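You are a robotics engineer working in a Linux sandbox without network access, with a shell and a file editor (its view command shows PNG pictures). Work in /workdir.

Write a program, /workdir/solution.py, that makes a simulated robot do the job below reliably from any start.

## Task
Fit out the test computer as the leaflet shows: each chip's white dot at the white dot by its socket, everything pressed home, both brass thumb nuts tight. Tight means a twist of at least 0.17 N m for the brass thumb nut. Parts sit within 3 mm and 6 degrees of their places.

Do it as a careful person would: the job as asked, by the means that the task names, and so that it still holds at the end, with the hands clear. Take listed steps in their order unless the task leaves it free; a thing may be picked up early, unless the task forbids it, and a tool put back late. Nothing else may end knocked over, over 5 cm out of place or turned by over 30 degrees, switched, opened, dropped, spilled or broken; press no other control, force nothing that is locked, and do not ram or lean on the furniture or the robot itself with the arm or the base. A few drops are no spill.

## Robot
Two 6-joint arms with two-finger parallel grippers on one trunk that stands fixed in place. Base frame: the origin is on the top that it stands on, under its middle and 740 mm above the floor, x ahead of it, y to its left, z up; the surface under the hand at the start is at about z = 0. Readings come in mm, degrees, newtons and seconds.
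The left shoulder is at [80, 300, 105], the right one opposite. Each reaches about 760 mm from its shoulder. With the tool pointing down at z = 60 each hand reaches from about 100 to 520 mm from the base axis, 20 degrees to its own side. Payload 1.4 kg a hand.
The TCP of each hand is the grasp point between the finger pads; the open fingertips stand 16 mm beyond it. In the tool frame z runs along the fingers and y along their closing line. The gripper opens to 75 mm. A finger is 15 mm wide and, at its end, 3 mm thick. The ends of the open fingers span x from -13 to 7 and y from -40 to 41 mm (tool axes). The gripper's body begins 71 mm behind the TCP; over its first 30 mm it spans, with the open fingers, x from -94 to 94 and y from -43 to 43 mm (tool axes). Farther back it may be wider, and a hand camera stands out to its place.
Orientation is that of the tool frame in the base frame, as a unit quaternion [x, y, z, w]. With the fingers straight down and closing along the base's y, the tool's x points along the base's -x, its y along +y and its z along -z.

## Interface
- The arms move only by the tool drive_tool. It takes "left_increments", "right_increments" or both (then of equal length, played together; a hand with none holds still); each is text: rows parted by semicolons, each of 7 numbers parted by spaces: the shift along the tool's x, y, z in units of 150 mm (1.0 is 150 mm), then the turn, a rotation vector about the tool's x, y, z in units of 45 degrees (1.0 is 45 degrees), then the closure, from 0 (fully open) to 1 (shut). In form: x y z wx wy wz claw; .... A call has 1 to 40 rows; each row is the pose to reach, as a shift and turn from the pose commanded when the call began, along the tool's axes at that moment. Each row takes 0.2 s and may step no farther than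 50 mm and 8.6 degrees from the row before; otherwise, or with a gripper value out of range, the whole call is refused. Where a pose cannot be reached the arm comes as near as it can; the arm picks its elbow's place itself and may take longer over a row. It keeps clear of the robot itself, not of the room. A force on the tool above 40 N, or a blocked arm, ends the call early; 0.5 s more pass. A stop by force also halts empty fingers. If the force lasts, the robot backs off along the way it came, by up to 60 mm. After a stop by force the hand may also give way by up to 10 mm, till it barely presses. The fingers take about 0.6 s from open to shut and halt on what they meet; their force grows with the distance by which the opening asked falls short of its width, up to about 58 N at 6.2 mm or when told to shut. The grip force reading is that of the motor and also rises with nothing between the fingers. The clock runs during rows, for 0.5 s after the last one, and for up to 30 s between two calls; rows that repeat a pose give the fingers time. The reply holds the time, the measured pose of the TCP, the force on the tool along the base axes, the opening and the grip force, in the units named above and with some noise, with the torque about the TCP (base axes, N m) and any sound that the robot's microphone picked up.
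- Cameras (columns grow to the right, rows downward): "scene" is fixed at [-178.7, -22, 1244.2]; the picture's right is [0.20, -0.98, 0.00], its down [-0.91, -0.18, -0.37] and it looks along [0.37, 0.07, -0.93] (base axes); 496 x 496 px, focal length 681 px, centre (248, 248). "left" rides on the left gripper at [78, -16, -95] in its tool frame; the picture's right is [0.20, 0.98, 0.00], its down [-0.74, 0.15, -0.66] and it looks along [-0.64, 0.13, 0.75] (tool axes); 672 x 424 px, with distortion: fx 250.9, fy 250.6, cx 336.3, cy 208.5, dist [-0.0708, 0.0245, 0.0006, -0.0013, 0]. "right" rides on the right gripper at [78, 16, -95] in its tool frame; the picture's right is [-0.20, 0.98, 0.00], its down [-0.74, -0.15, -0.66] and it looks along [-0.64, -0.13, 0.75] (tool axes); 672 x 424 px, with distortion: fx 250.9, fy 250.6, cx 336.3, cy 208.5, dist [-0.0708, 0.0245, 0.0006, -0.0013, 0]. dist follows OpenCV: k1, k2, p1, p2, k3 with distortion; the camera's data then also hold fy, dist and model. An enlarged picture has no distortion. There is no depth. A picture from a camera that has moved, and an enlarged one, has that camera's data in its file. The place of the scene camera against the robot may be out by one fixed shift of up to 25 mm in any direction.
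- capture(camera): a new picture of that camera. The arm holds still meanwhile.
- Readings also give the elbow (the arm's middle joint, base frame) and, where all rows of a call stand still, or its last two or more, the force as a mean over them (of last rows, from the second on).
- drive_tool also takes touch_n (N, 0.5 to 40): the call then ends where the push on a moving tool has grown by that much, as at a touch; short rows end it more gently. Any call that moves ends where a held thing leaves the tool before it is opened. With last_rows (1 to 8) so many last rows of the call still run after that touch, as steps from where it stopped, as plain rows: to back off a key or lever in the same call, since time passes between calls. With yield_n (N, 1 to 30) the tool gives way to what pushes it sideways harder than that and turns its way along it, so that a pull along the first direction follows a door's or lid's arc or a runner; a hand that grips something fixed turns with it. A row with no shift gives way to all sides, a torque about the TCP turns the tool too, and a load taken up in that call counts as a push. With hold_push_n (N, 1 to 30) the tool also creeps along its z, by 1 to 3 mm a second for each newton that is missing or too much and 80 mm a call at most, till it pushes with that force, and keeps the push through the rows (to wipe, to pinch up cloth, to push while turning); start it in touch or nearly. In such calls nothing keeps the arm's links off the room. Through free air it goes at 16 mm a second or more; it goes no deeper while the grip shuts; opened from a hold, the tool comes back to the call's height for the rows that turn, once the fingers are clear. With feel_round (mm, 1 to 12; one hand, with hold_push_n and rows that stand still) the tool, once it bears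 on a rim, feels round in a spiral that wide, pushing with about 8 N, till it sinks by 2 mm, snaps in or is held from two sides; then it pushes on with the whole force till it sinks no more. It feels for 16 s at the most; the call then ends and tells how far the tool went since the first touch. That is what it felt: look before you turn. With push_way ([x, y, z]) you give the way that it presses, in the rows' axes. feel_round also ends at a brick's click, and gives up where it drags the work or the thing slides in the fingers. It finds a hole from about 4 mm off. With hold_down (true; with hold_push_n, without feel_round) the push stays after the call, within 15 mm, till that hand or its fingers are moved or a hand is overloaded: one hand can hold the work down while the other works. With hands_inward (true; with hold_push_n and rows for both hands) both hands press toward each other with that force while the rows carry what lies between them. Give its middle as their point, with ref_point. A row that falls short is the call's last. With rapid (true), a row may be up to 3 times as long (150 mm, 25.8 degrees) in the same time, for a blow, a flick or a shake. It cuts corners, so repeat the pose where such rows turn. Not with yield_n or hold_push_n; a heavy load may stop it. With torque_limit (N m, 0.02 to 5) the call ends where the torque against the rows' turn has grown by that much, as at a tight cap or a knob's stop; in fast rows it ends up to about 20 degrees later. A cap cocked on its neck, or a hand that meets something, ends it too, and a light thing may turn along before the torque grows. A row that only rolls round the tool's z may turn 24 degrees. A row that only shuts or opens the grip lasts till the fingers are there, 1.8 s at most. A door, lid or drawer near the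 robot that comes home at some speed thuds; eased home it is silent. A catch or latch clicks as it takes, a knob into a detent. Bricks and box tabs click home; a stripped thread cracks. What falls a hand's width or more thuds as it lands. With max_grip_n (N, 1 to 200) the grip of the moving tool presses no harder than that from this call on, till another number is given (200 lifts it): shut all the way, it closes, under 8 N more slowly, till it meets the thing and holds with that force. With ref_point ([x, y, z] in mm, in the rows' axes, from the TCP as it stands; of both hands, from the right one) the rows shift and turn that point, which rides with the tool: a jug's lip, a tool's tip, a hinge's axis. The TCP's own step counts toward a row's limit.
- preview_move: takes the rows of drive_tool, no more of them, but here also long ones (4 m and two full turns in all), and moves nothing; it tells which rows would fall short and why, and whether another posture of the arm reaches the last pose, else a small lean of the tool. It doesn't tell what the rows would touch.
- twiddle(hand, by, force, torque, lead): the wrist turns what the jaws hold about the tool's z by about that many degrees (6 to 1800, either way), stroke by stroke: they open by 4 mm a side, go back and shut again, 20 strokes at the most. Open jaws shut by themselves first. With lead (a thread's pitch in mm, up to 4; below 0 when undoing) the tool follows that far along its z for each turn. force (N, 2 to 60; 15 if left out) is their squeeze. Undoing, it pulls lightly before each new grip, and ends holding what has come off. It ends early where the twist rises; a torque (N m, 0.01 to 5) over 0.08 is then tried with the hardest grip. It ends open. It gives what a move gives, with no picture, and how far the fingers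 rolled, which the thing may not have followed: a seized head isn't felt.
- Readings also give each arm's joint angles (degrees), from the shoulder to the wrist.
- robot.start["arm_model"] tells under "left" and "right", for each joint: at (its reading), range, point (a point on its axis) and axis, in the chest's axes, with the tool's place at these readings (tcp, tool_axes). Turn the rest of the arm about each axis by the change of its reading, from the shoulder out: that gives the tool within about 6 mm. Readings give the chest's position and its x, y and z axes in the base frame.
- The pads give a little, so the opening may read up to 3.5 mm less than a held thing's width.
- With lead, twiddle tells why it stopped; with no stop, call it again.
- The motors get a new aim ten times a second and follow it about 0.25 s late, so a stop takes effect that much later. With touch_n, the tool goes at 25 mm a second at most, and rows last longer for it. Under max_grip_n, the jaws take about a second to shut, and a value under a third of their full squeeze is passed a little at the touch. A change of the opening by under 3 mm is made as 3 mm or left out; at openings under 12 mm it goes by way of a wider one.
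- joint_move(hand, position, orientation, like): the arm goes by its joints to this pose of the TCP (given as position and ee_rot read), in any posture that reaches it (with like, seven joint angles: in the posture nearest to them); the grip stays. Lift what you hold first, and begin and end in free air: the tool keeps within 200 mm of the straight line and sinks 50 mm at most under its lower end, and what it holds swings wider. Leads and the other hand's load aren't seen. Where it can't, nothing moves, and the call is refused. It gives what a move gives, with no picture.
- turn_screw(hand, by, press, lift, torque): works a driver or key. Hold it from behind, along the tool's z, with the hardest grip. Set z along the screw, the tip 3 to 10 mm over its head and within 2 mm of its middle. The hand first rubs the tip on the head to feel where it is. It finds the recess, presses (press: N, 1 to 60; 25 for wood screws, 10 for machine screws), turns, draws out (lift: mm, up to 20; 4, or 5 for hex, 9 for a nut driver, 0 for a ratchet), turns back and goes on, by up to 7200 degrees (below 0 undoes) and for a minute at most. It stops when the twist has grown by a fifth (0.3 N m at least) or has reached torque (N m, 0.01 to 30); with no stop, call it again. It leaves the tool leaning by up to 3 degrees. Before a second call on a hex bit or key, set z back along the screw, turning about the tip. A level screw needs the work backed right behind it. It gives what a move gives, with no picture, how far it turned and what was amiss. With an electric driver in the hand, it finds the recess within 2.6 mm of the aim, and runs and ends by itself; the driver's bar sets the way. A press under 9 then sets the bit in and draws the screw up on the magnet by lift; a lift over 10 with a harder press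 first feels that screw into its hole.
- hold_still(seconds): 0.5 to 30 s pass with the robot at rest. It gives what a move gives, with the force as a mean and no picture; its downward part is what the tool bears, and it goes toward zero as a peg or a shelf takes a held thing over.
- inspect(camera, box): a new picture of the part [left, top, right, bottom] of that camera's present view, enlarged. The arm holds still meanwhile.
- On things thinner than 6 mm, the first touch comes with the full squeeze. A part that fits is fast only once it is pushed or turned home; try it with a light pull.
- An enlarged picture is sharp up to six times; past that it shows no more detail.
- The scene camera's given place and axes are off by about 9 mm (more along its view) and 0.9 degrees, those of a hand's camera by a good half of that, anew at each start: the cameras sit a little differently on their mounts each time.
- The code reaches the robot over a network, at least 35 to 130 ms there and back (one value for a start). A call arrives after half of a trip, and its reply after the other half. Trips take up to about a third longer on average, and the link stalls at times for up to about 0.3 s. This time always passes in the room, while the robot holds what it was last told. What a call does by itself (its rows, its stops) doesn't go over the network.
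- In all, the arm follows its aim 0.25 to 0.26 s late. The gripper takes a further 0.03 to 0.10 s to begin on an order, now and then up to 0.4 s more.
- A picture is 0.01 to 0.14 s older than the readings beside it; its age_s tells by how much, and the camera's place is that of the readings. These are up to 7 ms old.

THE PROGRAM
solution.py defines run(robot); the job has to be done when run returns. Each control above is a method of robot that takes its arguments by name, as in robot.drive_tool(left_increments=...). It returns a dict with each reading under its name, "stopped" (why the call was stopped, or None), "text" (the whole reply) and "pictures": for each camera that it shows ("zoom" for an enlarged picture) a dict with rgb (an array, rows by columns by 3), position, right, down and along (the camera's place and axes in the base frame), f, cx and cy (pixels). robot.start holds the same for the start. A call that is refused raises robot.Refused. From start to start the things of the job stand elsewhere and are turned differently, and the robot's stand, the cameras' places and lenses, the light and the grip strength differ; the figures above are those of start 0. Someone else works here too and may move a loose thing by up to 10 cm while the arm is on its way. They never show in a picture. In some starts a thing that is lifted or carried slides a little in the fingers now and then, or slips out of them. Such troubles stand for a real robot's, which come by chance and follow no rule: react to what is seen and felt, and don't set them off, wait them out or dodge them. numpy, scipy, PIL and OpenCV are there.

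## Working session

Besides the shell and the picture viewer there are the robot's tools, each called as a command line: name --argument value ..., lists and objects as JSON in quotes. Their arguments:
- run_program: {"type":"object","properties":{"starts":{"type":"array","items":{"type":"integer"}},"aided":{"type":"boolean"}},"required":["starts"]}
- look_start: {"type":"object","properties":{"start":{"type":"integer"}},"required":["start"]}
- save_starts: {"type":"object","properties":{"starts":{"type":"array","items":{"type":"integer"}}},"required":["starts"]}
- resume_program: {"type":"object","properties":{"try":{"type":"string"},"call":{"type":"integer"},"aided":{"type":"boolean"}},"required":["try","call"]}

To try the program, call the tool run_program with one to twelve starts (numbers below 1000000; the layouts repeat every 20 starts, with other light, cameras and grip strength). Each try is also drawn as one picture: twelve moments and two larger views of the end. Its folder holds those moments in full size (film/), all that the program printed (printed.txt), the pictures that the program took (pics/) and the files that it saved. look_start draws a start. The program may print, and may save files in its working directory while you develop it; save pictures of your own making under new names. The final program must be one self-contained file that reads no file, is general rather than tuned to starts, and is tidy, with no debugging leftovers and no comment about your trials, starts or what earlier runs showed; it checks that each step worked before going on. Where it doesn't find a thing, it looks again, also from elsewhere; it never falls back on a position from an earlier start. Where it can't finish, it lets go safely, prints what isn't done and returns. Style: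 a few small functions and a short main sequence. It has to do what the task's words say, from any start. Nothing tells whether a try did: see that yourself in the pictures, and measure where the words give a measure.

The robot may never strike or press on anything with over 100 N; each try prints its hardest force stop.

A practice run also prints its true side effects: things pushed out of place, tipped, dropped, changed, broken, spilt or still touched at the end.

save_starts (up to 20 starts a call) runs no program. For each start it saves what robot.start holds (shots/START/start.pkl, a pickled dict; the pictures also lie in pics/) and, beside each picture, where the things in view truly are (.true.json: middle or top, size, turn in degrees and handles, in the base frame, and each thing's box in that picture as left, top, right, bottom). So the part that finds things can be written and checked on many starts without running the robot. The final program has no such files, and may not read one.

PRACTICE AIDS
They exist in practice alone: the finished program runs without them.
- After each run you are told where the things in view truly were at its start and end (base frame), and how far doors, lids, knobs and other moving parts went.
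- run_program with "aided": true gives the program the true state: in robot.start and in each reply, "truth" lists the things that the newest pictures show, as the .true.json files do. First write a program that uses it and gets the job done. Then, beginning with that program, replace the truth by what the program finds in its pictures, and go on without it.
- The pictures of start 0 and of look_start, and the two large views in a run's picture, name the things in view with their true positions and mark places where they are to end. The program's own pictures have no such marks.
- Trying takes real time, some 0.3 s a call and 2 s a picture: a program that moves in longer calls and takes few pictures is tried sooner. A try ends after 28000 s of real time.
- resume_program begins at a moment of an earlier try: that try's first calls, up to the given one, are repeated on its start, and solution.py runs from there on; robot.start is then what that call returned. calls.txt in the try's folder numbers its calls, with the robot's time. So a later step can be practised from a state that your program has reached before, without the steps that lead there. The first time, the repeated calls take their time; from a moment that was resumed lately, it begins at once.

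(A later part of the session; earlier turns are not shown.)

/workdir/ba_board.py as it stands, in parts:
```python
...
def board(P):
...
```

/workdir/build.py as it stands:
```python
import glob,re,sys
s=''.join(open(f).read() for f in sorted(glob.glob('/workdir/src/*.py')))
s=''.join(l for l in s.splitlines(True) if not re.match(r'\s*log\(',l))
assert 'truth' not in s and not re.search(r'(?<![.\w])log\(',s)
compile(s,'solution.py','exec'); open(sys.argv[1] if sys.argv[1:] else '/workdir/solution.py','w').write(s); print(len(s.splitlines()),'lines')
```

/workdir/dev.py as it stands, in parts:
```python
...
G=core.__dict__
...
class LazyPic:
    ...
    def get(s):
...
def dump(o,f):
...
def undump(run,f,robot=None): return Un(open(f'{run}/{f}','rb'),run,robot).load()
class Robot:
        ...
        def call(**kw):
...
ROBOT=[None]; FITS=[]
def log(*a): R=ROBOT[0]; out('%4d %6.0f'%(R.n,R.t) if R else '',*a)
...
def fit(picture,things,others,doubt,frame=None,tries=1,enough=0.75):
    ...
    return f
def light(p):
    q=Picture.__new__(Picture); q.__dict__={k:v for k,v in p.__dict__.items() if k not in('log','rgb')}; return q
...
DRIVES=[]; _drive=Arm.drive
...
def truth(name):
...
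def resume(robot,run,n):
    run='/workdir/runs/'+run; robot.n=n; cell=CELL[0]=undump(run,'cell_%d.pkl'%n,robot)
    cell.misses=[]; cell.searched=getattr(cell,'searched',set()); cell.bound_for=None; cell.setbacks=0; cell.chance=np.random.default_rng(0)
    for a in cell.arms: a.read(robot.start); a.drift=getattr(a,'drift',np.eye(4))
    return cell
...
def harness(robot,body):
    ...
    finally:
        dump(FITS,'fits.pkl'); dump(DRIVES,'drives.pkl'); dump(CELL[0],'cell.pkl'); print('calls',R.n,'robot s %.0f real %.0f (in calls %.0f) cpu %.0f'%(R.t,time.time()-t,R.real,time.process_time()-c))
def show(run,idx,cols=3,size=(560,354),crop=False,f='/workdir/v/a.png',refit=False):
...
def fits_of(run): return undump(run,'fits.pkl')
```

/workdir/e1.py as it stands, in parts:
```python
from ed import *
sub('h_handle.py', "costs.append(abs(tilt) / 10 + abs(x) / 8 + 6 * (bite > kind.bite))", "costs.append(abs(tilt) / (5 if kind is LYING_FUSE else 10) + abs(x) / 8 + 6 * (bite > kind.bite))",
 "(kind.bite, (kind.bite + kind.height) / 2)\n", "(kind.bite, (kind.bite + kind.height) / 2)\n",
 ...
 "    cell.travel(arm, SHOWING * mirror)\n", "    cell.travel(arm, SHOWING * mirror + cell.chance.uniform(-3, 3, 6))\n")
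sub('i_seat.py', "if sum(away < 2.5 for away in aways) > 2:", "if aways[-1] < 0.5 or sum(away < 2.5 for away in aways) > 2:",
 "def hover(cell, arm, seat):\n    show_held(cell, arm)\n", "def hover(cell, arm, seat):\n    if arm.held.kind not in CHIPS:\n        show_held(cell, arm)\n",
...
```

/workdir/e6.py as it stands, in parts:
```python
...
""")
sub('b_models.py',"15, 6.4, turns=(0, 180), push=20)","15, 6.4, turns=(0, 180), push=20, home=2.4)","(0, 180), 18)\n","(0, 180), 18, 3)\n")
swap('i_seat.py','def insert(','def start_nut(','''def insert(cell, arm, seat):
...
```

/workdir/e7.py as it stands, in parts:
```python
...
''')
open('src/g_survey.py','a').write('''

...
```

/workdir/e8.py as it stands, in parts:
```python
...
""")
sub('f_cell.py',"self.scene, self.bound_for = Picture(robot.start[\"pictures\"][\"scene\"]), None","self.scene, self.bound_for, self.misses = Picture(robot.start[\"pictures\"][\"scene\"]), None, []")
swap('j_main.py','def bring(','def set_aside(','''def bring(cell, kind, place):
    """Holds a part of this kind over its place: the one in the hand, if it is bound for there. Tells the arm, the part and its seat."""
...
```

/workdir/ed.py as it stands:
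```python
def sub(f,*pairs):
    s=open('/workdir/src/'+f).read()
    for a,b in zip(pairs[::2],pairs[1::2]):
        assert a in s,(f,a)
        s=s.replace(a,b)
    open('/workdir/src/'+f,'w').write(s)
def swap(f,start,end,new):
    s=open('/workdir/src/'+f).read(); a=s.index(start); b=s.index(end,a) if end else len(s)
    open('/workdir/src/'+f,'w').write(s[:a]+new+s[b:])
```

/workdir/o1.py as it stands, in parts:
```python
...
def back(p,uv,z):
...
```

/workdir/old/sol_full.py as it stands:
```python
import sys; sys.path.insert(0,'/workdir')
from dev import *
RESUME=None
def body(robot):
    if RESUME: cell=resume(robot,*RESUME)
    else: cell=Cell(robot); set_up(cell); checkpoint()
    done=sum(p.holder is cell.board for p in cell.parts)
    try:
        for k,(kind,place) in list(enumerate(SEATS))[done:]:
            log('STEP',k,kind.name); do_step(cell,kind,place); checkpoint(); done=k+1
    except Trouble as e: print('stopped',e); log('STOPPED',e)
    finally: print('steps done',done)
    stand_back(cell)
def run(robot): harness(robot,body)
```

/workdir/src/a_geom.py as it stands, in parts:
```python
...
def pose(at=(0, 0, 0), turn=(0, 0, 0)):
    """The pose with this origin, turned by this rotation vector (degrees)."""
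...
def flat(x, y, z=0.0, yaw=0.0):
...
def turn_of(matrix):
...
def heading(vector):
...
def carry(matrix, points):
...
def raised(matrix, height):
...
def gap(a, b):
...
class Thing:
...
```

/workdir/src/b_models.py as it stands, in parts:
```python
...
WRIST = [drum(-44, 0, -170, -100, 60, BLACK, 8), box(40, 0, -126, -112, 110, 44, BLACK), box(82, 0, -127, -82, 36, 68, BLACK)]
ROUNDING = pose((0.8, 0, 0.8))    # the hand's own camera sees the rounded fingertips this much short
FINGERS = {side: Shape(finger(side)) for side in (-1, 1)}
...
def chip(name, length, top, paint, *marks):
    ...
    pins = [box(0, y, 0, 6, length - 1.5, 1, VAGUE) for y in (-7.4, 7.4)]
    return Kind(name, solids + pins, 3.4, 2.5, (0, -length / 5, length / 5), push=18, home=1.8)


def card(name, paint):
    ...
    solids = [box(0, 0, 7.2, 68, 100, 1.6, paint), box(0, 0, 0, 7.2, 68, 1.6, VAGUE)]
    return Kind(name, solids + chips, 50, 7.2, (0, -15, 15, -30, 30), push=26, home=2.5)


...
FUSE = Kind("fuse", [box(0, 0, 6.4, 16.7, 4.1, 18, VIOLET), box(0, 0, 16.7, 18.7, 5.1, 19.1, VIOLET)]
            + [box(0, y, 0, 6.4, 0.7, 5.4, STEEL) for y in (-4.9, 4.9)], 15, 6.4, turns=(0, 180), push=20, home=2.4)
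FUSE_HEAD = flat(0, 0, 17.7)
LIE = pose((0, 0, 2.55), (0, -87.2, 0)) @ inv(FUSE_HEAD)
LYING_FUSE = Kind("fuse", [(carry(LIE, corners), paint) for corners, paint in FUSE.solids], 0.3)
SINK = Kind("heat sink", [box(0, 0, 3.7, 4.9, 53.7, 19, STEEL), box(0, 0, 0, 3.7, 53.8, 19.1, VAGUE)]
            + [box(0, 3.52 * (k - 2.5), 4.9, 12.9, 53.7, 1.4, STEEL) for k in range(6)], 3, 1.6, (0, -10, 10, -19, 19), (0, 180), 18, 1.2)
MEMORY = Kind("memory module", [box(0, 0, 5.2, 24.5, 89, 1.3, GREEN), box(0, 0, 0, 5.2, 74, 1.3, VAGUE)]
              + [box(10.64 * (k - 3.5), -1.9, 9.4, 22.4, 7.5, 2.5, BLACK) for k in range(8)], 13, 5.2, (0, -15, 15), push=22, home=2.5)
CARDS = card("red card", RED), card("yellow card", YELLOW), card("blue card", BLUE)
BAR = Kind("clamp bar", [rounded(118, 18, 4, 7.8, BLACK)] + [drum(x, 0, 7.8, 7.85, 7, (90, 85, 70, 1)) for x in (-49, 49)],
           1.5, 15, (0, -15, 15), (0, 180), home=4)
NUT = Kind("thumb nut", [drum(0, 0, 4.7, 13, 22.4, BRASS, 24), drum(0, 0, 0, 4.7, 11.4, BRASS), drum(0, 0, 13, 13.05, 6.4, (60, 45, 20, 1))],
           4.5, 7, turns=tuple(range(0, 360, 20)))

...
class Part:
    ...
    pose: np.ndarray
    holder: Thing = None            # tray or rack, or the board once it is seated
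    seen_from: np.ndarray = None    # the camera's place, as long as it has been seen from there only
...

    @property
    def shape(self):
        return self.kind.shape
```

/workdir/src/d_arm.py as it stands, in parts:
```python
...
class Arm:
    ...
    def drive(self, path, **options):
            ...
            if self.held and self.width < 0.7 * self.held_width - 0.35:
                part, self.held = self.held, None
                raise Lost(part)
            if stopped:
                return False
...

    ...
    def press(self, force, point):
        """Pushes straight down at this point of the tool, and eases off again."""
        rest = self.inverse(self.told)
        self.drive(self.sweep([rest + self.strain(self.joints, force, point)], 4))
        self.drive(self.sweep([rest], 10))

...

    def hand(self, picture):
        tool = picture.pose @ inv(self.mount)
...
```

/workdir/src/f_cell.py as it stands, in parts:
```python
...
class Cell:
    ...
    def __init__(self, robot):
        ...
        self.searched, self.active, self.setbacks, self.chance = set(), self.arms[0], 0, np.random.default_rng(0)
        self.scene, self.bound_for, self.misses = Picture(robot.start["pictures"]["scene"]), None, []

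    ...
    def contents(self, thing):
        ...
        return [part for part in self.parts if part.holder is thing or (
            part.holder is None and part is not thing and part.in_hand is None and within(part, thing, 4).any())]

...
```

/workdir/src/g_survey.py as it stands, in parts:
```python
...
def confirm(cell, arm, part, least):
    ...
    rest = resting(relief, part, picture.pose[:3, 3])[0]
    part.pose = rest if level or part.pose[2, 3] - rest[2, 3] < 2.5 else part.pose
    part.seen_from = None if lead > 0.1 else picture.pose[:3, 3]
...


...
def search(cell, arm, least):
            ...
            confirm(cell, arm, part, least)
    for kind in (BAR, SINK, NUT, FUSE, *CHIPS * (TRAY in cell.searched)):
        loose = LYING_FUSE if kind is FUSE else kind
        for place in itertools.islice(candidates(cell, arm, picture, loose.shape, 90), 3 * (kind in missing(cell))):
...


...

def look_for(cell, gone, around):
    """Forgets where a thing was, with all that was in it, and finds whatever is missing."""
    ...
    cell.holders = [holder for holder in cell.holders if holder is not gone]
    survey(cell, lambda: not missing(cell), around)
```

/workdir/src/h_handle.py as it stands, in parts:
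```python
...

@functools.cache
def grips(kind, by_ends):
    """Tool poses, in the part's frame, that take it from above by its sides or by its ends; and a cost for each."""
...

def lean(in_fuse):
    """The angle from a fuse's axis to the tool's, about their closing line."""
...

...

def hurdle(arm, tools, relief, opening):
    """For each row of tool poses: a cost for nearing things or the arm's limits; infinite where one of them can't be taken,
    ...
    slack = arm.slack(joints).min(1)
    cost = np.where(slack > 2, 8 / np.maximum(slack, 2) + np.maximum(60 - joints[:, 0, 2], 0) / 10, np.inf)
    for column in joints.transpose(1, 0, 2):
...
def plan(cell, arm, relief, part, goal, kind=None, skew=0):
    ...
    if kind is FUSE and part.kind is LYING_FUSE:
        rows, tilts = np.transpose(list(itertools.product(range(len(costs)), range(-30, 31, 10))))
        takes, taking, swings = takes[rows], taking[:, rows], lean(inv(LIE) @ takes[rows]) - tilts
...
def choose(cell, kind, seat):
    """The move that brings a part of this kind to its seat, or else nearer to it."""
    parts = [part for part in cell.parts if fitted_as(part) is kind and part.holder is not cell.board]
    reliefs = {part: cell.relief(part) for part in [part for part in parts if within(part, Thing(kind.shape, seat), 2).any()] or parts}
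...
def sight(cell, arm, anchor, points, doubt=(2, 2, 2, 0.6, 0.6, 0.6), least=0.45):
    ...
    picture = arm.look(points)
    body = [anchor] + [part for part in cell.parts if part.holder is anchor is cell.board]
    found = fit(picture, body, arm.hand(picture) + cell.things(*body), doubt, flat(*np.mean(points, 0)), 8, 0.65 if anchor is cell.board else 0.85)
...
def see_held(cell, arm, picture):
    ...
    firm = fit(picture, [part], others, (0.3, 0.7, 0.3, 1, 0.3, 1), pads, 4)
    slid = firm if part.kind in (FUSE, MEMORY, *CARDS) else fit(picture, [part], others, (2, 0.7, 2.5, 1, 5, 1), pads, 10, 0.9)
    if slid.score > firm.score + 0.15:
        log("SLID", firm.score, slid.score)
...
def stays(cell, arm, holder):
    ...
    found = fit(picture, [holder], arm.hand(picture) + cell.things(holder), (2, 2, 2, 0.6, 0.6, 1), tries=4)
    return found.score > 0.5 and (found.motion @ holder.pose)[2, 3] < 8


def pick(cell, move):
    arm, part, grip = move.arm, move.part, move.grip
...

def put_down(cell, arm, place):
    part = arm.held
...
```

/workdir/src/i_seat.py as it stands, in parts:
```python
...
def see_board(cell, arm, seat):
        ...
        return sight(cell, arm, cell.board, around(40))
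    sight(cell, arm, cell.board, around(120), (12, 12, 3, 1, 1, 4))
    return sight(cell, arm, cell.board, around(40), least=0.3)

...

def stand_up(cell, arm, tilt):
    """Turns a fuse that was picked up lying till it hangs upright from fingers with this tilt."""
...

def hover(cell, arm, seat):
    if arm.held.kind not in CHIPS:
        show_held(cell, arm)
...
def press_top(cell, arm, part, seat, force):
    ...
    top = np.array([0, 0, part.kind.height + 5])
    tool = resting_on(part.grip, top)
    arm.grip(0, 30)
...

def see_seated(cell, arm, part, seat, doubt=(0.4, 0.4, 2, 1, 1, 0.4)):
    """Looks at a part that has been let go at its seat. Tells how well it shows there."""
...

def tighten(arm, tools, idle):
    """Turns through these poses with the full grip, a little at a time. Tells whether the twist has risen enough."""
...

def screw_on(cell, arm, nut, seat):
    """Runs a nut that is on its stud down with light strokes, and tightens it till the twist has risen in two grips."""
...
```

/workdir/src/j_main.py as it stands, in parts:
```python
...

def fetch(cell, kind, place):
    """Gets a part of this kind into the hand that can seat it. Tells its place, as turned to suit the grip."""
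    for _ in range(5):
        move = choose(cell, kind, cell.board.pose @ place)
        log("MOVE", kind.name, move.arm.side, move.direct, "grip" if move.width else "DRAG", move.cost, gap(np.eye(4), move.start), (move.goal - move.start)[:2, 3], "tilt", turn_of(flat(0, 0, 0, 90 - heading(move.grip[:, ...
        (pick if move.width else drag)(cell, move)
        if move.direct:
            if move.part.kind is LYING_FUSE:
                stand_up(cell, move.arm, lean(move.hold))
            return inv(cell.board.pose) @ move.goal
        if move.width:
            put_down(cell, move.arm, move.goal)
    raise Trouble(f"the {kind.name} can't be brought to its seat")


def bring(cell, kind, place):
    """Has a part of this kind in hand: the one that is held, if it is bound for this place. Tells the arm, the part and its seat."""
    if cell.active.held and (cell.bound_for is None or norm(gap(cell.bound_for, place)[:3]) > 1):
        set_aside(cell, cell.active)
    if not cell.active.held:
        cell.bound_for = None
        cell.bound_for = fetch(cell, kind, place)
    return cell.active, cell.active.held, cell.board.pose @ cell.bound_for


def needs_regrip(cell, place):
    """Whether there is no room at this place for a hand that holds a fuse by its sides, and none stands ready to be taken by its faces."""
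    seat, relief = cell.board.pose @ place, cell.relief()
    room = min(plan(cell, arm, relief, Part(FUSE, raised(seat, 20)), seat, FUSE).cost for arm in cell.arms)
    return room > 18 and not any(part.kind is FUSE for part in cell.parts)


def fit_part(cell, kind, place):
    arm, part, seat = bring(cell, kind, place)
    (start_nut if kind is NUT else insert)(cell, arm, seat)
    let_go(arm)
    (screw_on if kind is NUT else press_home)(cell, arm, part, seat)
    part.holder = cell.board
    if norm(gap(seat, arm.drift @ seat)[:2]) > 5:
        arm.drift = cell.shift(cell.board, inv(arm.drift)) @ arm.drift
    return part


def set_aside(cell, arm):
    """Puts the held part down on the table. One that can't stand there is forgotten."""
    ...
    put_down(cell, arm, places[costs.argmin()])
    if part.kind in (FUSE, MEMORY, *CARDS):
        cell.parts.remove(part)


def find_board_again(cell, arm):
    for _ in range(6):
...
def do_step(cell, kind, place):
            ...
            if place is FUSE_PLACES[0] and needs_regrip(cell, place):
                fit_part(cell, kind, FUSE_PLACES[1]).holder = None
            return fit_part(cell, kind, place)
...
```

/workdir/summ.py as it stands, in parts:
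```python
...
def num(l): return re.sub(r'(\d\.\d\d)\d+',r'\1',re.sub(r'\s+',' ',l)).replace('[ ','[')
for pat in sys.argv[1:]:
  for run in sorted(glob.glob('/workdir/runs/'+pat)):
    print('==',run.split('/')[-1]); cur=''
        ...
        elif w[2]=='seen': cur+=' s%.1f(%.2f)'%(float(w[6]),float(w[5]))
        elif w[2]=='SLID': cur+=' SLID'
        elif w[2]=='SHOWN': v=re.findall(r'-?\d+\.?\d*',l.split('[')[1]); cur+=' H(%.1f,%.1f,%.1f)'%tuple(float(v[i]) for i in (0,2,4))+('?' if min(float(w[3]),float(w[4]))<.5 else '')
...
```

```bash
cd /workdir; cp -r src old/src_ctx11; cat > /tmp/e.py <<'EOF'
import sys; sys.path.insert(0,'/workdir')
from ed import *
# ---- models
sub('b_models.py',
 'ROUNDING = pose((0.8, 0, 0.8)) ','ROUNDING = pose((0.35, 0, 0.35)) ',
 'push=18, home=1.8)','push=18, home=1.2)',
 'push=26, home=2.5)','push=26, home=2)',
 'push=20, home=2.4)','push=20, home=2.2)',
 'push=22, home=2.5)','push=22, home=2)',
 '(0, 180), home=4)','(0, 180), home=3.5)',
 'for corners, paint in FUSE.solids], 0.3)','for corners, paint in FUSE.solids], 0.3, offsets=(5, 0))',
 'for k in range(6)], 3, 1.6, (0, -10, 10, -19, 19), (0, 180), 18, 1.2)','for k in range(6)], 0.3, 1.6, (0, -10, 10, -19, 19), (0, 180), 18, 0.5)',
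 '           4.5, 7, turns','           0.3, 7, turns')
swap('b_models.py','    holder: Thing = None','    @property\n    def shape(self):\n        return self.kind.shape',
'''    holder: Thing = None            # the tray, rack or board that it stands in
    seen_from: np.ndarray = None    # the camera's place, as long as it has been seen from there only
    arm: object = None              # the arm that took it last
    in_hand: np.ndarray = None      # its pose in that arm's tool
    place: np.ndarray = None        # the seat that it is bound for, on the board
    placed: bool = False            # it has been let go there
    home: bool = False              # it has been seen to be home there

''')
# ---- arm
sub('d_arm.py',
'''                part, self.held = self.held, None
                raise Lost(part)''','''                part, self.held = self.held, None
                part.pose = self.tool @ part.in_hand
                raise Lost(part)''',
'''        rest = self.inverse(self.told)
        self.drive(self.sweep([rest + self.strain(self.joints, force, point)], 4))
''','''        rest, strain = self.inverse(self.told), self.strain(self.joints, force - max(self.force[2] - 8, 0), point)
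        beyond = norm(gap(self.told, self.forward(rest + strain))[:3])
        self.drive(self.sweep([rest + strain * 120 / max(beyond, 120)], 4))
''',
'''    def hand(self, picture):''','''    def tip_height(self, tool):
        return carry(tool, list(itertools.product((7, -5), (-self.width / 2, self.width / 2), (16,))))[:, 2].min()

    def hand(self, picture):''')
# ---- cell
sub('f_cell.py',
'self.scene, self.bound_for, self.misses = Picture(robot.start["pictures"]["scene"]), None, []',
'self.scene, self.misses, self.dropped = Picture(robot.start["pictures"]["scene"]), [], []',
'part is not thing and part.in_hand is None and within','part not in (thing, self.active.held) and within')
# ---- survey
sub('g_survey.py',
'rest if level or part.pose[2, 3] - rest[2, 3] < 2.5 else part.pose','rest if level or abs(part.pose[2, 3] - rest[2, 3]) < 2.5 or part.pose[2, 3] < 0 else part.pose',
'''    for kind in (BAR, SINK, NUT, FUSE, *CHIPS * (TRAY in cell.searched)):
''','''    for part in cell.dropped:
        if fitted_as(part) in missing(cell) and in_view(arm, picture.pose[None], part.pose[None, :3, 3]) > 0.7:
            find_loose(cell, arm, Part(part.kind, part.pose), least)
    for kind in (BAR, SINK, NUT, FUSE, *CHIPS * (TRAY in cell.searched)):
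''',
'''def look_for(cell, gone, around):''','''def fallen(cell, part):
    """A part as it would lie, had it fallen straight down."""
    kind, spot_below = LYING_FUSE if part.kind is FUSE else part.kind, flat(*part.pose[:2, 3], 0, heading(part.pose[:, 0]))
    return Part(kind, raised(spot_below, Relief(cell.things()).intrusion(carry(spot_below, kind.skin), 0)))


def look_for(cell, gone, around):''',
'''    survey(cell, lambda: not missing(cell), around)''','''    cell.dropped = [fallen(cell, gone)] if isinstance(gone, Part) and gone.arm and gone.kind not in (MEMORY, *CARDS) else []
    survey(cell, lambda: not missing(cell), around)''')
# ---- handling
swap('h_handle.py','@functools.cache\ndef grips','def lean(','''def grip_at(x, y, bite, turn, tilt):
    """The tool's pose with its pads over this point and the lowest corner of the fingertips at this height."""
    tool = flat(0, 0, 0, turn) @ pose(turn=(0, 180 + tilt, 0))
    pad, tips = carry(tool, (1 - 4.5 * np.clip(tilt / 25, -1, 1), 0, 16)), carry(tool, [(7, 0, 16), (-5, 0, 16)])
    return flat(x - pad[0], y - pad[1], bite - tips[:, 2].min()) @ tool


@functools.cache
def grips(kind, by_ends):
    """Tool poses, in the part's frame, that take it from above by its sides or by its ends; and a cost for each."""
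    tools, costs = [], []
    spots = [kind.middle] if by_ends else [(offset, kind.middle[1]) for offset in kind.offsets]
    tilts, bites = (0, -10, 10, -15, 15, -20, 20, 24, 27, -30, 30, -38, -46), (kind.bite, (kind.bite + kind.height) / 2)
    for turn, tilt, (x, y), bite in itertools.product((0, 180), tilts, spots, bites[:1] if kind is LYING_FUSE else bites):
        tools.append(grip_at(x, y, bite, turn + 90 * by_ends, tilt))
        costs.append(abs(tilt) / (5 if kind is LYING_FUSE else 10) + abs(x - spots[0][0]) / 8 + 6 * (bite > kind.bite))
    return np.array(tools), np.array(costs)


''')
sub('h_handle.py',
'''def hurdle(arm''','''def swingable(in_fuse):
    """Whether a grip has the head of a fuse well between the pads, so that it can be swung about it."""
    x, _, z = (inv(in_fuse) @ FUSE_HEAD)[:, :3, 3].T
    return (abs(x - 1) < 3.3) & (z < 14.8) & (abs(lean(in_fuse)) < 92)


def hurdle(arm''',
'np.maximum(60 - joints[:, 0, 2], 0) / 10','np.maximum(60 - joints[:, :, 2].min(1), 0) / 10',
'''        rows, tilts = np.transpose(list(itertools.product(range(len(costs)), range(-30, 31, 10))))''',
'''        rows, tilts = np.transpose(list(itertools.product(np.flatnonzero(swingable(inv(LIE) @ takes)), range(-30, 31, 10))))''',
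'fitted_as(part) is kind and part.holder is not cell.board]','fitted_as(part) is kind and not part.home]',
'[part for part in cell.parts if part.holder is anchor is cell.board]','[part for part in cell.parts if part.home and anchor is cell.board]',
'''    slid = firm if part.kind in (FUSE, MEMORY, *CARDS) else fit(picture, [part], others, (2, 0.7, 2.5, 1, 5, 1), pads, 10, 0.9)
''','''    if part.kind in (FUSE, MEMORY, *CARDS):
        slid = fit(picture, [part], others, (0.7, 0.4, 4, 2.5, 1, 1), flat(*pads[:3, 3], heading(pads[:, 1])), 10, 0.9)
    else:
        slid = fit(picture, [part], others, (2, 0.7, 2.5, 1, 5, 1), pads, 10, 0.9)
''',
'return found.score > 0.5 and (found.motion','return found.score > (0.35 if holder is cell.board else 0.5) and (found.motion')
swap('h_handle.py','def pick(','def put_down','''def touch_down(cell, arm, part, grip, rise):
    """Lets the fingertips down onto the table, which tells their height, till they stand at their grip on the part."""
    for _ in range(3):
        arm.slide(-11 * rise, 2)
        height = arm.tip_height(arm.tool)
        if abs(height) > 4:
            raise Trouble(f"the fingers do not get round the {part.kind.name}")
        arm.drift = raised(arm.drift, -height)
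        sight(cell, arm, part, corners_of(part, 4), (1.5, 1.5, 0.15, 0.3, 0.3, 1), 0.35)
        log("touched", height, gap(np.eye(4), inv(arm.tool) @ part.pose @ grip), arm.force)
        if abs((inv(arm.tool) @ part.pose @ grip)[0, 3]) < (1.3 if part.kind is LYING_FUSE else 2.5):
            return
        arm.slide(11 * rise)
        arm.settle(pose(5 * rise) @ part.pose @ grip, within=0.8)
    raise Trouble(f"the fingers can't be set beside the {part.kind.name}")


def pick(cell, move):
    arm, part, grip = move.arm, move.part, move.grip
    way, relief = descent(arm, move.start @ grip)[None], cell.relief(part)
    cell.misses.append(move.start[:3, 3])
    rise = approach(cell, move, move.width + next((play - 4 for play in (32, 24) if hurdle(arm, way, relief, move.width + play)[0] < 2), 10))
    if arm.tip_height(part.pose @ grip) < 1 and part.pose[2, 2] > 0.995:
        touch_down(cell, arm, part, grip, rise)
    else:
        arm.slide(-5.5 * rise, 2)
        with contextlib.suppress(Lost):
            see_part(cell, arm, part, 1)
    if norm(gap(arm.tool, part.pose @ grip)[:3]) > 6:
        raise Trouble(f"the fingers do not get round the {part.kind.name}")
    arm.grip(0, 50)
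    log("gripped", gap(between_pads(part.kind, inv(arm.tool) @ part.pose), inv(grip)), arm.width)
    if not 0.15 * move.width < arm.width < move.width + 3:
        raise Lost(part)
    cell.misses.pop()
    lift(cell, arm, part, rise)


def lift(cell, arm, part, rise):
    """Lifts the gripped part. Where its holder comes along, both are put back."""
    arm.held, arm.held_width, holder = part, arm.width, part.holder
    part.arm, part.in_hand, part.holder, part.placed = arm, between_pads(part.kind, inv(arm.tool) @ part.pose), None, False
    arm.slide(26 * rise)
    if holder and not stays(cell, arm, holder):
        arm.slide(-28 * rise, 2)
        if holder is cell.board:
            arm.press(part.kind.push, part.in_hand[:3, 3])
        let_go(arm)
        part.holder, part.placed = holder, holder is cell.board
        raise Lost(holder)


def let_go(arm):
    part, arm.held = arm.held, None
    part.pose = arm.tool @ part.in_hand
    arm.grip(arm.width + 12)


''')
# ---- seating
sub('i_seat.py',
'''    sight(cell, arm, cell.board, around(120), (12, 12, 3, 1, 1, 4))
''','''    expected = arm.drift @ seat
    sight(cell, arm, cell.board, around(120), (12, 12, 3, 1, 1, 4))
    if norm(gap(expected, arm.drift @ seat) * (1, 1, 0, 0, 0, 3)) > 7:
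        raise Lost(cell.board)
''',
'if arm.held.kind not in CHIPS:','if arm.held.kind not in (*CHIPS, SINK):',
'tool = resting_on(part.grip, top)','tool = resting_on(inv(part.in_hand), top)')
swap('i_seat.py','def stand_up','def hover','''def stand_up(cell, arm, seat, tilt):
    """Turns a fuse that was picked up lying till it can go into its seat, at best from fingers with this tilt."""
    part, way = arm.held, np.array([[raised(seat, height) for height in (0, 9, 20)]])
    part.kind, part.in_hand = FUSE, part.in_hand @ LIE
    for attempt in range(5):
        show_held(cell, arm, 25 if attempt else 5)
        angle = lean(inv(part.in_hand))
        log("stood", angle - tilt, tilt, [t for t in truth("fuse") if t[1][0] > 30])
        if abs(angle - tilt) < 6 + 2 * attempt or (abs(angle) < 33 and hurdle(arm, way @ inv(part.in_hand), cell.relief(), FUSE.width + 6) < 4):
            return
        swing_fuse(cell, arm, angle - tilt)
    raise Trouble("the fuse can't be stood up")


''')
swap('i_seat.py','def see_seated','def tighten','''def seated_pose(views, part, seat):
    """The pose that suits these views of a part at its seat best, and its score."""
    near, far = (fit_views(views, [Thing(part.shape, seat)], doubt, seat, tries, 0.9)
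                 for doubt, tries in (((0.3,) * 6, 2), ((1.2, 1.2, 2, 2, 2, 2.5), 12)))
    found = near if near.score + 0.04 > far.score else far
    return found.motion @ seat, found.score


def astray(part, seat):
    """How far a corner of a part is off its seat, sideways."""
    return norm((corners_of(part) - corners_of(Thing(part.shape, seat)))[:, :2], axis=1).max()


def is_home(cell, arm, part, seat):
    """Whether a part is home in its seat, as seen from two places together, and from more where that is in doubt."""
    views = []
    for count in range(1, 6):
        picture = see_board(cell, arm, seat)
        views.append((picture, arm.hand(picture) + cell.things(part)))
        if count > 1:
            part.pose, score = seated_pose(views, part, seat)
            log("seen at seat", score, proud(part, seat), astray(part, seat), gap(seat, part.pose))
            if score > 0.5 and max(proud(part, seat), astray(part, seat) - 1) < part.kind.home:
                part.pose = seat
                return True
            if score > 0.9 - 0.1 * count and count > 2:
                return False
        cell.look_elsewhere(arm, carry(seat, (0, 0, part.kind.height / 2)), seat[:3, count % 2])
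    raise Lost(part)


def press_home(cell, part, seat):
    """Presses a part that has a flat top once more, and sees that it is home. One that is not is left to be taken out again."""
    for force in (28, 32) if part.kind in (*CHIPS, SINK) else (0,):
        if force:
            press_top(cell, part.arm, part, seat, force)
        if is_home(cell, part.arm, part, seat):
            return
        if astray(part, seat) > 2:
            break
    part.placed = False
    raise Trouble(f"the {part.kind.name} is not home")


''')
swap('i_seat.py','def screw_on',None,'''def strokes(cell, nut, seat):
    """The arm that turns a nut on its stud best, and the tool's poses on the seated nut through one clockwise stroke."""
    relief, options = cell.relief(nut), []
    for arm, tilt in itertools.product(cell.arms, (0, -12, 12, -24, 24)):
        tools = np.array([seat @ grip_at(0, 0, 4, yaw, tilt) for yaw in np.arange(0, -720, -7.5)])
        costs = hurdle(arm, np.stack([tools, raised(tools, 8)], 1), relief, NUT.width + 11)
        options += [(costs[first:first + size].mean() + 40 / size + abs(tilt) / 8, arm, tools[first:first + size])
                    for first in range(48) for size in (9, 13, 17, 21, 25, 29)]
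    cost, arm, tools = min(options, key=lambda option: option[0])
    log("stroke", arm.side, len(tools), cost, turn_of(tools[0]))
    if cost == np.inf:
        raise Trouble("there is no room to turn the thumb nut")
    return arm, tools


def see_nut(cell, arm, nut, seat):
    """How far a nut has yet to go down its stud."""
    picture, nut.pose = see_board(cell, arm, seat), raised(seat, np.clip(proud(nut, seat), 0, NUT.depth - 1.5))
    found = fit(picture, [nut], arm.hand(picture) + cell.things(nut), (0.3, 0.3, 1.5, 0.3, 0.3, 0.1), tries=6)
    if found.score < 0.25:
        raise Lost(nut)
    nut.pose = found.motion @ nut.pose
    log("seen at seat", found.score, proud(nut, seat), 0, gap(seat, nut.pose))
    return max(proud(nut, seat), 0)


def screw_on(cell, nut, seat):
    """Runs a nut that is on its stud down with light strokes, and tightens it till the twist has risen in two grips."""
    (arm, tools), heights, idle, tight = strokes(cell, nut, seat), [], [], 0
    cell.take_up(arm)
    arm.grip(NUT.width + 11)
    cell.travel(arm, arm.inverse(raised(tools[0], 22)))
    while tight < 2:
        if len(idle) * len(tools) > 550:
            raise Trouble("the thumb nut does not get tight")
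        if idle:
            arm.follow(raised(tools[::-1], heights[-1]))
        heights.append(see_nut(cell, arm, nut, seat))
        arm.settle(raised(tools[0], heights[-1]), tries=2)
        if len(idle) < 2 or 0.7 < heights[-1] < heights[-4:][0] - 0.4:
            arm.grip(0, 15)
            arm.follow(raised(tools, heights[-1]), 1)
            log("ran", heights[-1], arm.width, arm.twist, truth("nut"))
        else:
            tight += tighten(arm, raised(tools, heights[-1]), np.median(idle))
        idle.append(arm.twist)
        arm.grip(NUT.width + 11)
    arm.slide((0, 0, 25))
''')
# ---- main
swap('j_main.py','def fetch','def needs_regrip','''def fetch(cell, kind, place):
    """Gets a part of this kind into the hand that can seat it, and gives it its place, as turned to suit the grip."""
    for _ in range(5):
        move = choose(cell, kind, cell.board.pose @ place)
        log("MOVE", kind.name, move.arm.side, move.direct, "grip" if move.width else "DRAG", move.cost, gap(np.eye(4), move.start), (move.goal - move.start)[:2, 3], "tilt", turn_of(flat(0, 0, 0, 90 - heading(move.grip[:, 1])) @ move.grip @ pose(turn=(0, 180, 0)))[1], move.grip[:3, 3])
        turned = inv(cell.board.pose) @ move.goal
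        (pick if move.width else drag)(cell, move)
        if move.direct:
            if move.part.kind is LYING_FUSE:
                stand_up(cell, move.arm, cell.board.pose @ turned, lean(move.hold))
            move.part.place = turned
            return
        if move.width:
            put_down(cell, move.arm, move.goal)
    raise Trouble(f"the {kind.name} can't be brought to its seat")


def bound_for(part, place):
    return part.place is not None and norm(gap(part.place, place)[:3]) < 1


def put_in(cell, kind, place):
    """Gets a part of this kind into its seat and lets it go. One that is in the hand for this seat is used."""
    if cell.active.held and not bound_for(cell.active.held, place):
        set_aside(cell, cell.active)
    if not cell.active.held:
        fetch(cell, kind, place)
    arm, part = cell.active, cell.active.held
    (start_nut if kind is NUT else insert)(cell, arm, cell.board.pose @ part.place)
    let_go(arm)
    part.holder, part.placed = cell.board, True
    arm.slide((0, 0, 25))
    return part


def go_back(cell, place):
    """Takes the hand back to a part that has been let go at this place, if there is one."""
    for part in cell.parts:
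        if part.placed and bound_for(part, place):
            seat = cell.board.pose @ part.place
            cell.take_up(part.arm)
            cell.travel(part.arm, part.arm.inverse(raised(seat, 30) @ inv(part.in_hand)))
            see_board(cell, part.arm, seat)
            return part


''')
swap('j_main.py','def fit_part','def set_aside','''def fit_part(cell, kind, place):
    part = go_back(cell, place) or put_in(cell, kind, place)
    seat = cell.board.pose @ part.place
    (screw_on if kind is NUT else press_home)(cell, part, seat)
    part.home, arm = True, cell.active
    if norm(gap(seat, arm.drift @ seat)[:2]) > 5:
        arm.drift = cell.shift(cell.board, inv(arm.drift)) @ arm.drift
    return part


''')
sub('j_main.py','FUSE_PLACES[1]).holder = None','FUSE_PLACES[1]).home = False')
EOF
python /tmp/e.py && python - <<'EOF'
import re
s=open('/workdir/old/sol_full.py').read().replace('p.holder is cell.board','p.home'); open('/workdir/old/sol_full.py','w').write(s)
s=open('/workdir/dev.py').read()
s=s.replace("cell.bound_for=None; cell.setbacks=0;","cell.dropped=[]; cell.setbacks=0;").replace("    for a in cell.arms: a.read(robot.start)","    for p in cell.parts: p.home=p.holder is cell.board\n    for a in cell.arms: a.read(robot.start)")
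s=s.replace("def light(p):","""_seated=seated_pose; SEATED=[]
def seated_pose(views,part,seat):
    r=_seated(views,part,seat)
    if ROBOT[0]:
        cp=lambda L:[Thing(x.shape,x.pose.copy()) for x in L]
        if len(views)==2: SEATED.append(None)
        SEATED[-1]=([(light(p),cp(o)) for p,o in views],part.kind,seat,r,truth(part.kind.name.split()[0].lower()))
        FITS.append(dict(pic=light(views[-1][0]),things=[Thing(part.shape,seat)],others=cp(views[-1][1]),doubt=None,frame=None,tries=0,enough=0,motion=r[0]@inv(seat),score=r[1],count=0,name=part.kind.name,by='seated'))
        log('   fit#%d'%(len(FITS)-1),'seated',len(SEATED)-1)
    return r
G['seated_pose']=seated_pose
def light(p):""").replace("dump(DRIVES,'drives.pkl');","dump(DRIVES,'drives.pkl'); dump(SEATED,'seated.pkl');")
open('/workdir/dev.py','w').write(s)
s=open('/workdir/summ.py').read()
s=s.replace("elif w[2]=='SLID'","elif w[2]=='touched': v=re.findall(r'-?\\d+\\.?\\d*',l.split('[')[1]); cur+=' D(%.1f,%.1f)'%(float(w[3]),float(v[0]))\n        elif w[2]=='SLID'")
open('/workdir/summ.py','w').write(s)
EOF
grep -n "\.grip\b[^(]" src/*.py | grep -v "move\.grip" ; python -c "
from dev import *
T,c=grips(LYING_FUSE,False)
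I=inv(LIE)@T
for t,i,k,s in zip(T,I,c,swingable(I)):
    if s or k<2.5: print(t[:3,3].round(1),round(lean(i)),(inv(i)@FUSE_HEAD)[:3,3].round(1),round(k,1),s)
"; cat s.sh
```

```text
[ 6.   0.  16.3] -87 [ 6.   0.  13.8] 0.0 False
[ 1.   0.  16.3] -87 [ 1.   0.  13.8] 0.6 True
[ 5.   0.  17.3] -77 [ 7.5  0.  13.6] 2.0 False
[-0.   0.  17.3] -77 [ 2.5  0.  14.5] 2.6 True
[ 7.   0.  16.9] -97 [ 4.4  0.  15.4] 2.0 False
[-0.6  0.  17.6] -72 [ 3.3  0.  14.7] 3.6 True
[-1.1  0.  17.7] -67 [ 4.1  0.  14.7] 4.6 True
[ 4.   0.  16.3] -87 [-4.   0.  13.8] 0.0 False
[-1.   0.  16.3] -87 [ 1.   0.  13.8] 0.6 True
[ 5.  -0.  17.3] -97 [-2.4  0.  15.4] 2.0 False
[ 3.   0.  16.9] -77 [-5.5  0.  13.6] 2.0 False
[-2.   0.  16.9] -77 [-0.5 -0.  14.5] 2.6 True
[-2.5  0.  17. ] -72 [-1.3  0.  14.7] 3.6 True
[-3.  0. 17.] -67 [-2.1 -0.  14.7] 4.6 True
#!/bin/bash
python summ.py "$@" | sed 's/(0\.[5-9][0-9])//g; s/(1\.00)//g; s/\( look\)\{4,\}/ look+/g' | cut -c1-${W:-400}
```

```bash
cd /workdir; cat > /tmp/e.py <<'EOF'
import sys; sys.path.insert(0,'/workdir')
from ed import *
sub('h_handle.py','abs(x - 1) < 3.3','abs(x - 1) < 2.6',
'''        raise Lost(holder)


def let_go''','''        raise Lost(holder)
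    part.place = None


def let_go''')
sub('i_seat.py','''            if score > 0.5 and max(proud(part, seat), astray(part, seat) - 1) < part.kind.home:
                part.pose = seat
                return True
            if score > 0.9 - 0.1 * count and count > 2:
                return False
''','''            home = max(proud(part, seat), astray(part, seat) - 1) < part.kind.home
            if score > (0.65 - 0.06 * count if home else 1.35 - 0.2 * count):
                part.pose = seat if home else part.pose
                return home
''')
EOF
python /tmp/e.py; grep -n "in_hand is" src/*.py; cat > t76.py <<'EOF'
from dev import *
import dev, multiprocessing as mp
def groups(run):
    F=fits_of(run); G=[]
    for i,d in enumerate(F):
        if d['by']=='see_seated' and 'nut' not in d['name']:
            c=d['pic'].call[0]
            if G and G[-1][-1][1]['name']==d['name'] and c-G[-1][-1][1]['pic'].call[0]<5: G[-1].append((i,d))
            else: G.append([(i,d)])
    return G
K={k.name:k for k,_ in SEATS}
def one(run):
    out=[]
    for g in groups(run):
        views=[(d['pic'].get(),d['others']) for i,d in g[:3]]; T=g[0][1]['things'][0]; p=Part(K[g[0][1]['name']],T.pose); s=''
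        for n in range(2,len(views)+1):
            p.pose,score=dev._seated(views[:n],p,T.pose); home=max(proud(p,T.pose),astray(p,T.pose)-1)<p.kind.home
            ok=score>(0.65-0.06*n if home else 1.35-0.2*n)
            s+=' %.2f z%.1f xy%.1f'%(score,proud(p,T.pose),astray(p,T.pose))
            if ok: break
        if not(ok and home and n==2 and score>.62): out.append('%s#%d%s %s'%(g[0][1]['name'][:3],g[0][0],s,'?' if not ok else 'HOME' if home else 'OUT'))
    return run[-11:]+' %d '%len(groups(run))+' | '.join(out)
if __name__=='__main__':
  with mp.Pool(2) as P:
    for s in P.imap(one,sorted(glob.glob('/workdir/runs/'+sys.argv[1]))): print(s,flush=True)
EOF
time python t76.py '064_*'
```

```text
064_start10 3 
064_start11 22 hea#304 0.85 z1.5 xy2.7 0.87 z1.5 xy2.7 OUT | hea#311 0.84 z1.3 xy2.9 ? | hea#333 0.69 z6.6 xy1.7 0.58 z2.5 xy1.7 ? | hea#340 0.62 z3.4 xy2.1 0.63 z2.6 xy2.8 ? | hea#361 0.78 z0.1 xy2.7 ? | hea#366 0.81 z1.5 xy3.9 ? | mem#425 0.56 z-0.0 xy0.4 HOME | blu#545 0.58 z0.2 xy0.4 HOME
064_start12 16 blu#422 0.61 z-0.2 xy0.7 HOME
064_start13 13 hea#278 0.57 z-0.2 xy2.6 ? | mem#335 0.61 z0.1 xy0.2 HOME
064_start14 7 
064_start15 7 
064_start16 6 
064_start17 18 hea#274 0.84 z1.4 xy2.5 ? | hea#279 0.85 z1.5 xy2.4 ? | blu#518 0.59 z-0.1 xy1.4 HOME
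064_start18 7 
064_start19 17 hea#291 0.91 z1.6 xy2.4 ?
064_start28 22 pro#120 0.85 z3.2 xy5.3 0.88 z3.2 xy5.4 OUT | pro#129 0.86 z3.8 xy4.7 ? | hea#391 0.83 z1.3 xy3.1 ? | hea#396 0.84 z1.3 xy3.1 ? | hea#421 0.84 z1.2 xy2.7 ? | hea#426 0.82 z1.2 xy2.7 ? | mem#513 0.62 z0.3 xy0.4 HOME | blu#601 0.57 z-0.3 xy0.8 HOME
/064_start9 18 hea#306 0.59 z3.6 xy2.3 0.65 z2.9 xy2.8 ? | hea#313 0.62 z3.3 xy2.7 0.63 z2.5 xy2.9 ? | mem#401 0.62 z-0.1 xy0.4 HOME | blu#481 0.61 z0.3 xy0.9 HOME
real	3m32.700s
user	6m51.378s
sys	0m0.966s
```

```bash
cd /workdir; python build.py /tmp/sol.py; python -m pyflakes /tmp/sol.py 2>&1 | head; cat > t77.py <<'EOF'
from dev import *
G['log']=lambda *a: print('   ',*a)
for run in sorted(glob.glob('/workdir/runs/064_*')):
    fs=sorted(glob.glob(run+'/cell_*.pkl'),key=lambda f:int(f.split('_')[-1][:-4]))
    cell=undump(run,os.path.basename(fs[0])); print(run[-12:],cell.board.pose[:2,3])
    for kind,place in SEATS[-2:]:
        seat=cell.board.pose@place; t=time.time()
        strokes(cell,Part(NUT,seat),seat)
    for kind,place in (SEATS[5],SEATS[6],SEATS[7],SEATS[-1]):
        t=time.time()
        try: m=choose(cell,kind,cell.board.pose@place); print('  ',kind.name,m.arm.side,m.direct,round(m.cost,1),m.width,m.grip[:3,3],'%.0fs'%(time.time()-t))
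        except Trouble as e: print(kind.name,e)
    p=cell.parts[0]; print(p.kind.name,p.pose[:3,3],fallen(cell,p).pose[:3,3])
EOF
time python t77.py
```

```text
2013 lines
python3.13: No module named pyflakes
/064_start10 [321.6 327.9]
    stroke left 29 3.2027150591589395 [-161.19   80.11    0.  ]
    stroke left 29 2.0765624307344313 [-155.6    90.48    0.  ]
   fuse left False 4.9 0 [ 2.89  0.74 19.72] 91s
   fuse left False 4.9 0 [ 2.89  0.74 19.72] 5s
   heat sink left False 11.4 32.37364790863682 [-2.41  0.65 17.05] 10s
   thumb nut left True 2.3 22.4 [ 0.02 -0.   17.27] 2s
clock chip [175.76 538.85  11.51] [175.76 538.85  24.13]
/064_start11 [258.69 190.52]
    stroke left 29 1.935869135703042 [-137.57  116.08    0.  ]
    stroke left 29 1.932585251505947 [-129.68  124.83    0.  ]
   fuse left False 6.9 0 [ 7.41  3.06 20.57] 5s
   fuse left False 6.9 0 [ 7.41  3.06 20.57] 5s
   heat sink left True 2.1 19.1 [-0.57  0.   17.57] 1s
   thumb nut left True 1.5 22.4 [ 1.   0.  16.3] 2s
thumb nut [430.    18.02  -0.04] [430.    18.02  13.02]
/064_start12 [319.31  24.86]
    stroke left 21 4.60163855424143 [-62.89 156.58   6.61]
    stroke left 29 2.509179069384425 [-108.03  143.97    0.  ]
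   fuse left True 8.2 19.1 [-2.5   0.   17.05] 1s
   fuse left True 6.6 19.1 [-2.5   0.   17.05] 1s
   heat sink left False 5.1 19.1 [-3.24  0.   17.66] 6s
   thumb nut right True 4.0 22.4 [-3.24  0.   17.66] 2s
memory module [ 283.48 -252.1     7.5 ] [ 283.48 -252.1    32.04]
/064_start13 [312.38  20.54]
    stroke left 21 4.173724508029365 [-63.31 156.42   6.65]
    stroke left 29 2.2080000709863663 [-108.42  143.69    0.  ]
   fuse left True 6.7 19.1 [ 1.   0.  16.3] 1s
   fuse left True 4.0 19.1 [ 1.   0.  16.3] 1s
   heat sink left True 1.2 19.1 [ 1.   0.  16.3] 1s
   thumb nut left True 3.7 22.4 [ 3.24 -0.   17.66] 3s
yellow card [ 341.68 -186.83    7.49] [ 341.68 -186.83   75.5 ]
/064_start14 [315.3  278.65]
    stroke left 29 2.459601662842309 [-155.24   91.11    0.  ]
    stroke left 29 2.0074422192846235 [-148.95  101.07    0.  ]
fuse the fuse is not where it was
   fuse left False 6.5 19.1 [ 4.98  0.   17.27] 10s
   heat sink left True 2.3 19.1 [-0.57  0.   17.57] 1s
   thumb nut left True 1.9 22.4 [ 1.   0.  16.3] 3s
clamp bar [453.71 341.29  -0.01] [453.71 341.29   7.9 ]
/064_start15 [309.45 334.24]
    stroke left 29 2.3277591324616096 [-162.4    77.64    0.  ]
    stroke left 29 1.952483384153432 [-156.97   88.09    0.  ]
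fuse the fuse is not where it was
   fuse left True 13.2 19.1 [-0.57  0.   17.57] 0s
   heat sink left False 20.0 42.12186910148643 [ 21.16 -11.25  22.96] 6s
   thumb nut left True 1.7 22.4 [ 1.   0.  16.3] 2s
fuse [469.37 467.61  -0.23] [469.37 467.61   4.49]
/064_start16 [323.02  27.88]
    stroke left 17 4.836878940536874 [-42.17 162.96   4.43]
    stroke left 29 2.6667440973117373 [-108.34  143.74    0.  ]
   fuse left False 15.7 23.12152943250833 [ 8.29  0.02 17.27] 1s
   fuse left False 13.1 23.12152943250833 [ 8.29  0.02 17.27] 1s
   heat sink left False 4.6 19.1 [-3.24  0.   17.66] 7s
   thumb nut left True 3.8 22.4 [-3.24  0.   17.66] 2s
memory module [ 255.65 -198.17    7.5 ] [ 255.65 -198.17   32.03]
/064_start17 [310.32 181.72]
    stroke left 29 2.300211713155537 [-127.63  126.93    0.  ]
    stroke left 29 1.9602639313032109 [-127.63  126.93    0.  ]
   fuse left True 5.6 19.1 [-1.   0.  16.3] 0s
   fuse left True 3.7 19.1 [-1.   0.  16.3] 1s
   heat sink left True 1.0 19.1 [ 1.   0.  16.3] 1s
   thumb nut left True 1.8 22.4 [ 1.   0.  16.3] 2s
thumb nut [484.88 -62.03  -0.2 ] [484.88 -62.03  12.85]
/064_start18 [299.07 334.4 ]
    stroke left 29 2.0614570732987367 [-156.75   88.48    0.  ]
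    stroke left 29 1.873088347398399 [-162.2    78.04    0.  ]
fuse the fuse is not where it was
   fuse left True 5.3 19.1 [ 1.   0.  16.3] 0s
   heat sink left True 2.3 19.1 [ 2.5   0.   17.05] 1s
   thumb nut left True 1.4 22.4 [ 1.   0.  16.3] 2s
ROM [263.69 594.19  11.51] [263.69 594.19  19.17]
/064_start19 [269.81 286.37]
    stroke left 29 2.11201510841631 [-157.09   87.87    0.  ]
    stroke left 29 2.0554594213989854 [-151.01   97.96    0.  ]
fuse the fuse is not where it was
   fuse left True 6.5 19.1 [ 1.   0.  16.3] 0s
   heat sink left True 1.0 19.1 [ 1.   0.  16.3] 0s
   thumb nut left True 1.9 22.4 [-1.   0.  16.3] 2s
clamp bar [431.79 235.66  -0.22] [431.79 235.66   7.66]
/064_start28 [326.77 224.89]
    stroke left 25 3.825810303093057 [-119.13  122.59   12.52]
    stroke left 29 2.197229390945216 [-141.22  111.61    0.  ]
fuse the fuse is not where it was
   fuse left False 12.4 19.1 [10.52 -0.   17.22] 3s
   heat sink left True 1.4 19.1 [ 1.   0.  16.3] 1s
   thumb nut left True 2.5 22.4 [ 0.02 -0.   17.27] 2s
thumb nut [472.34  92.23  -0.07] [472.34  92.23  12.99]
s/064_start9 [315.87  14.7 ]
    stroke left 17 5.2181175996767575 [-39.16 163.66   4.12]
    stroke left 29 2.9253263606533344 [-105.7  145.7    0. ]
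   fuse left False 7.9 0 [ 6.03 -2.43 21.28] 4s
   fuse left False 7.9 0 [ 6.03 -2.43 21.28] 4s
   heat sink left True 2.2 19.1 [-0.57  0.   17.57] 0s
   thumb nut right True 3.8 22.4 [ 3.24 -0.   17.66] 2s
yellow card [ 353.27 -250.07    7.48] [ 353.27 -250.07   75.51]
real	9m30.086s
user	9m10.171s
sys	0m13.182s
```

```bash
cd /workdir; cp old/sol_full.py solution.py
```

```text
(no output)
```

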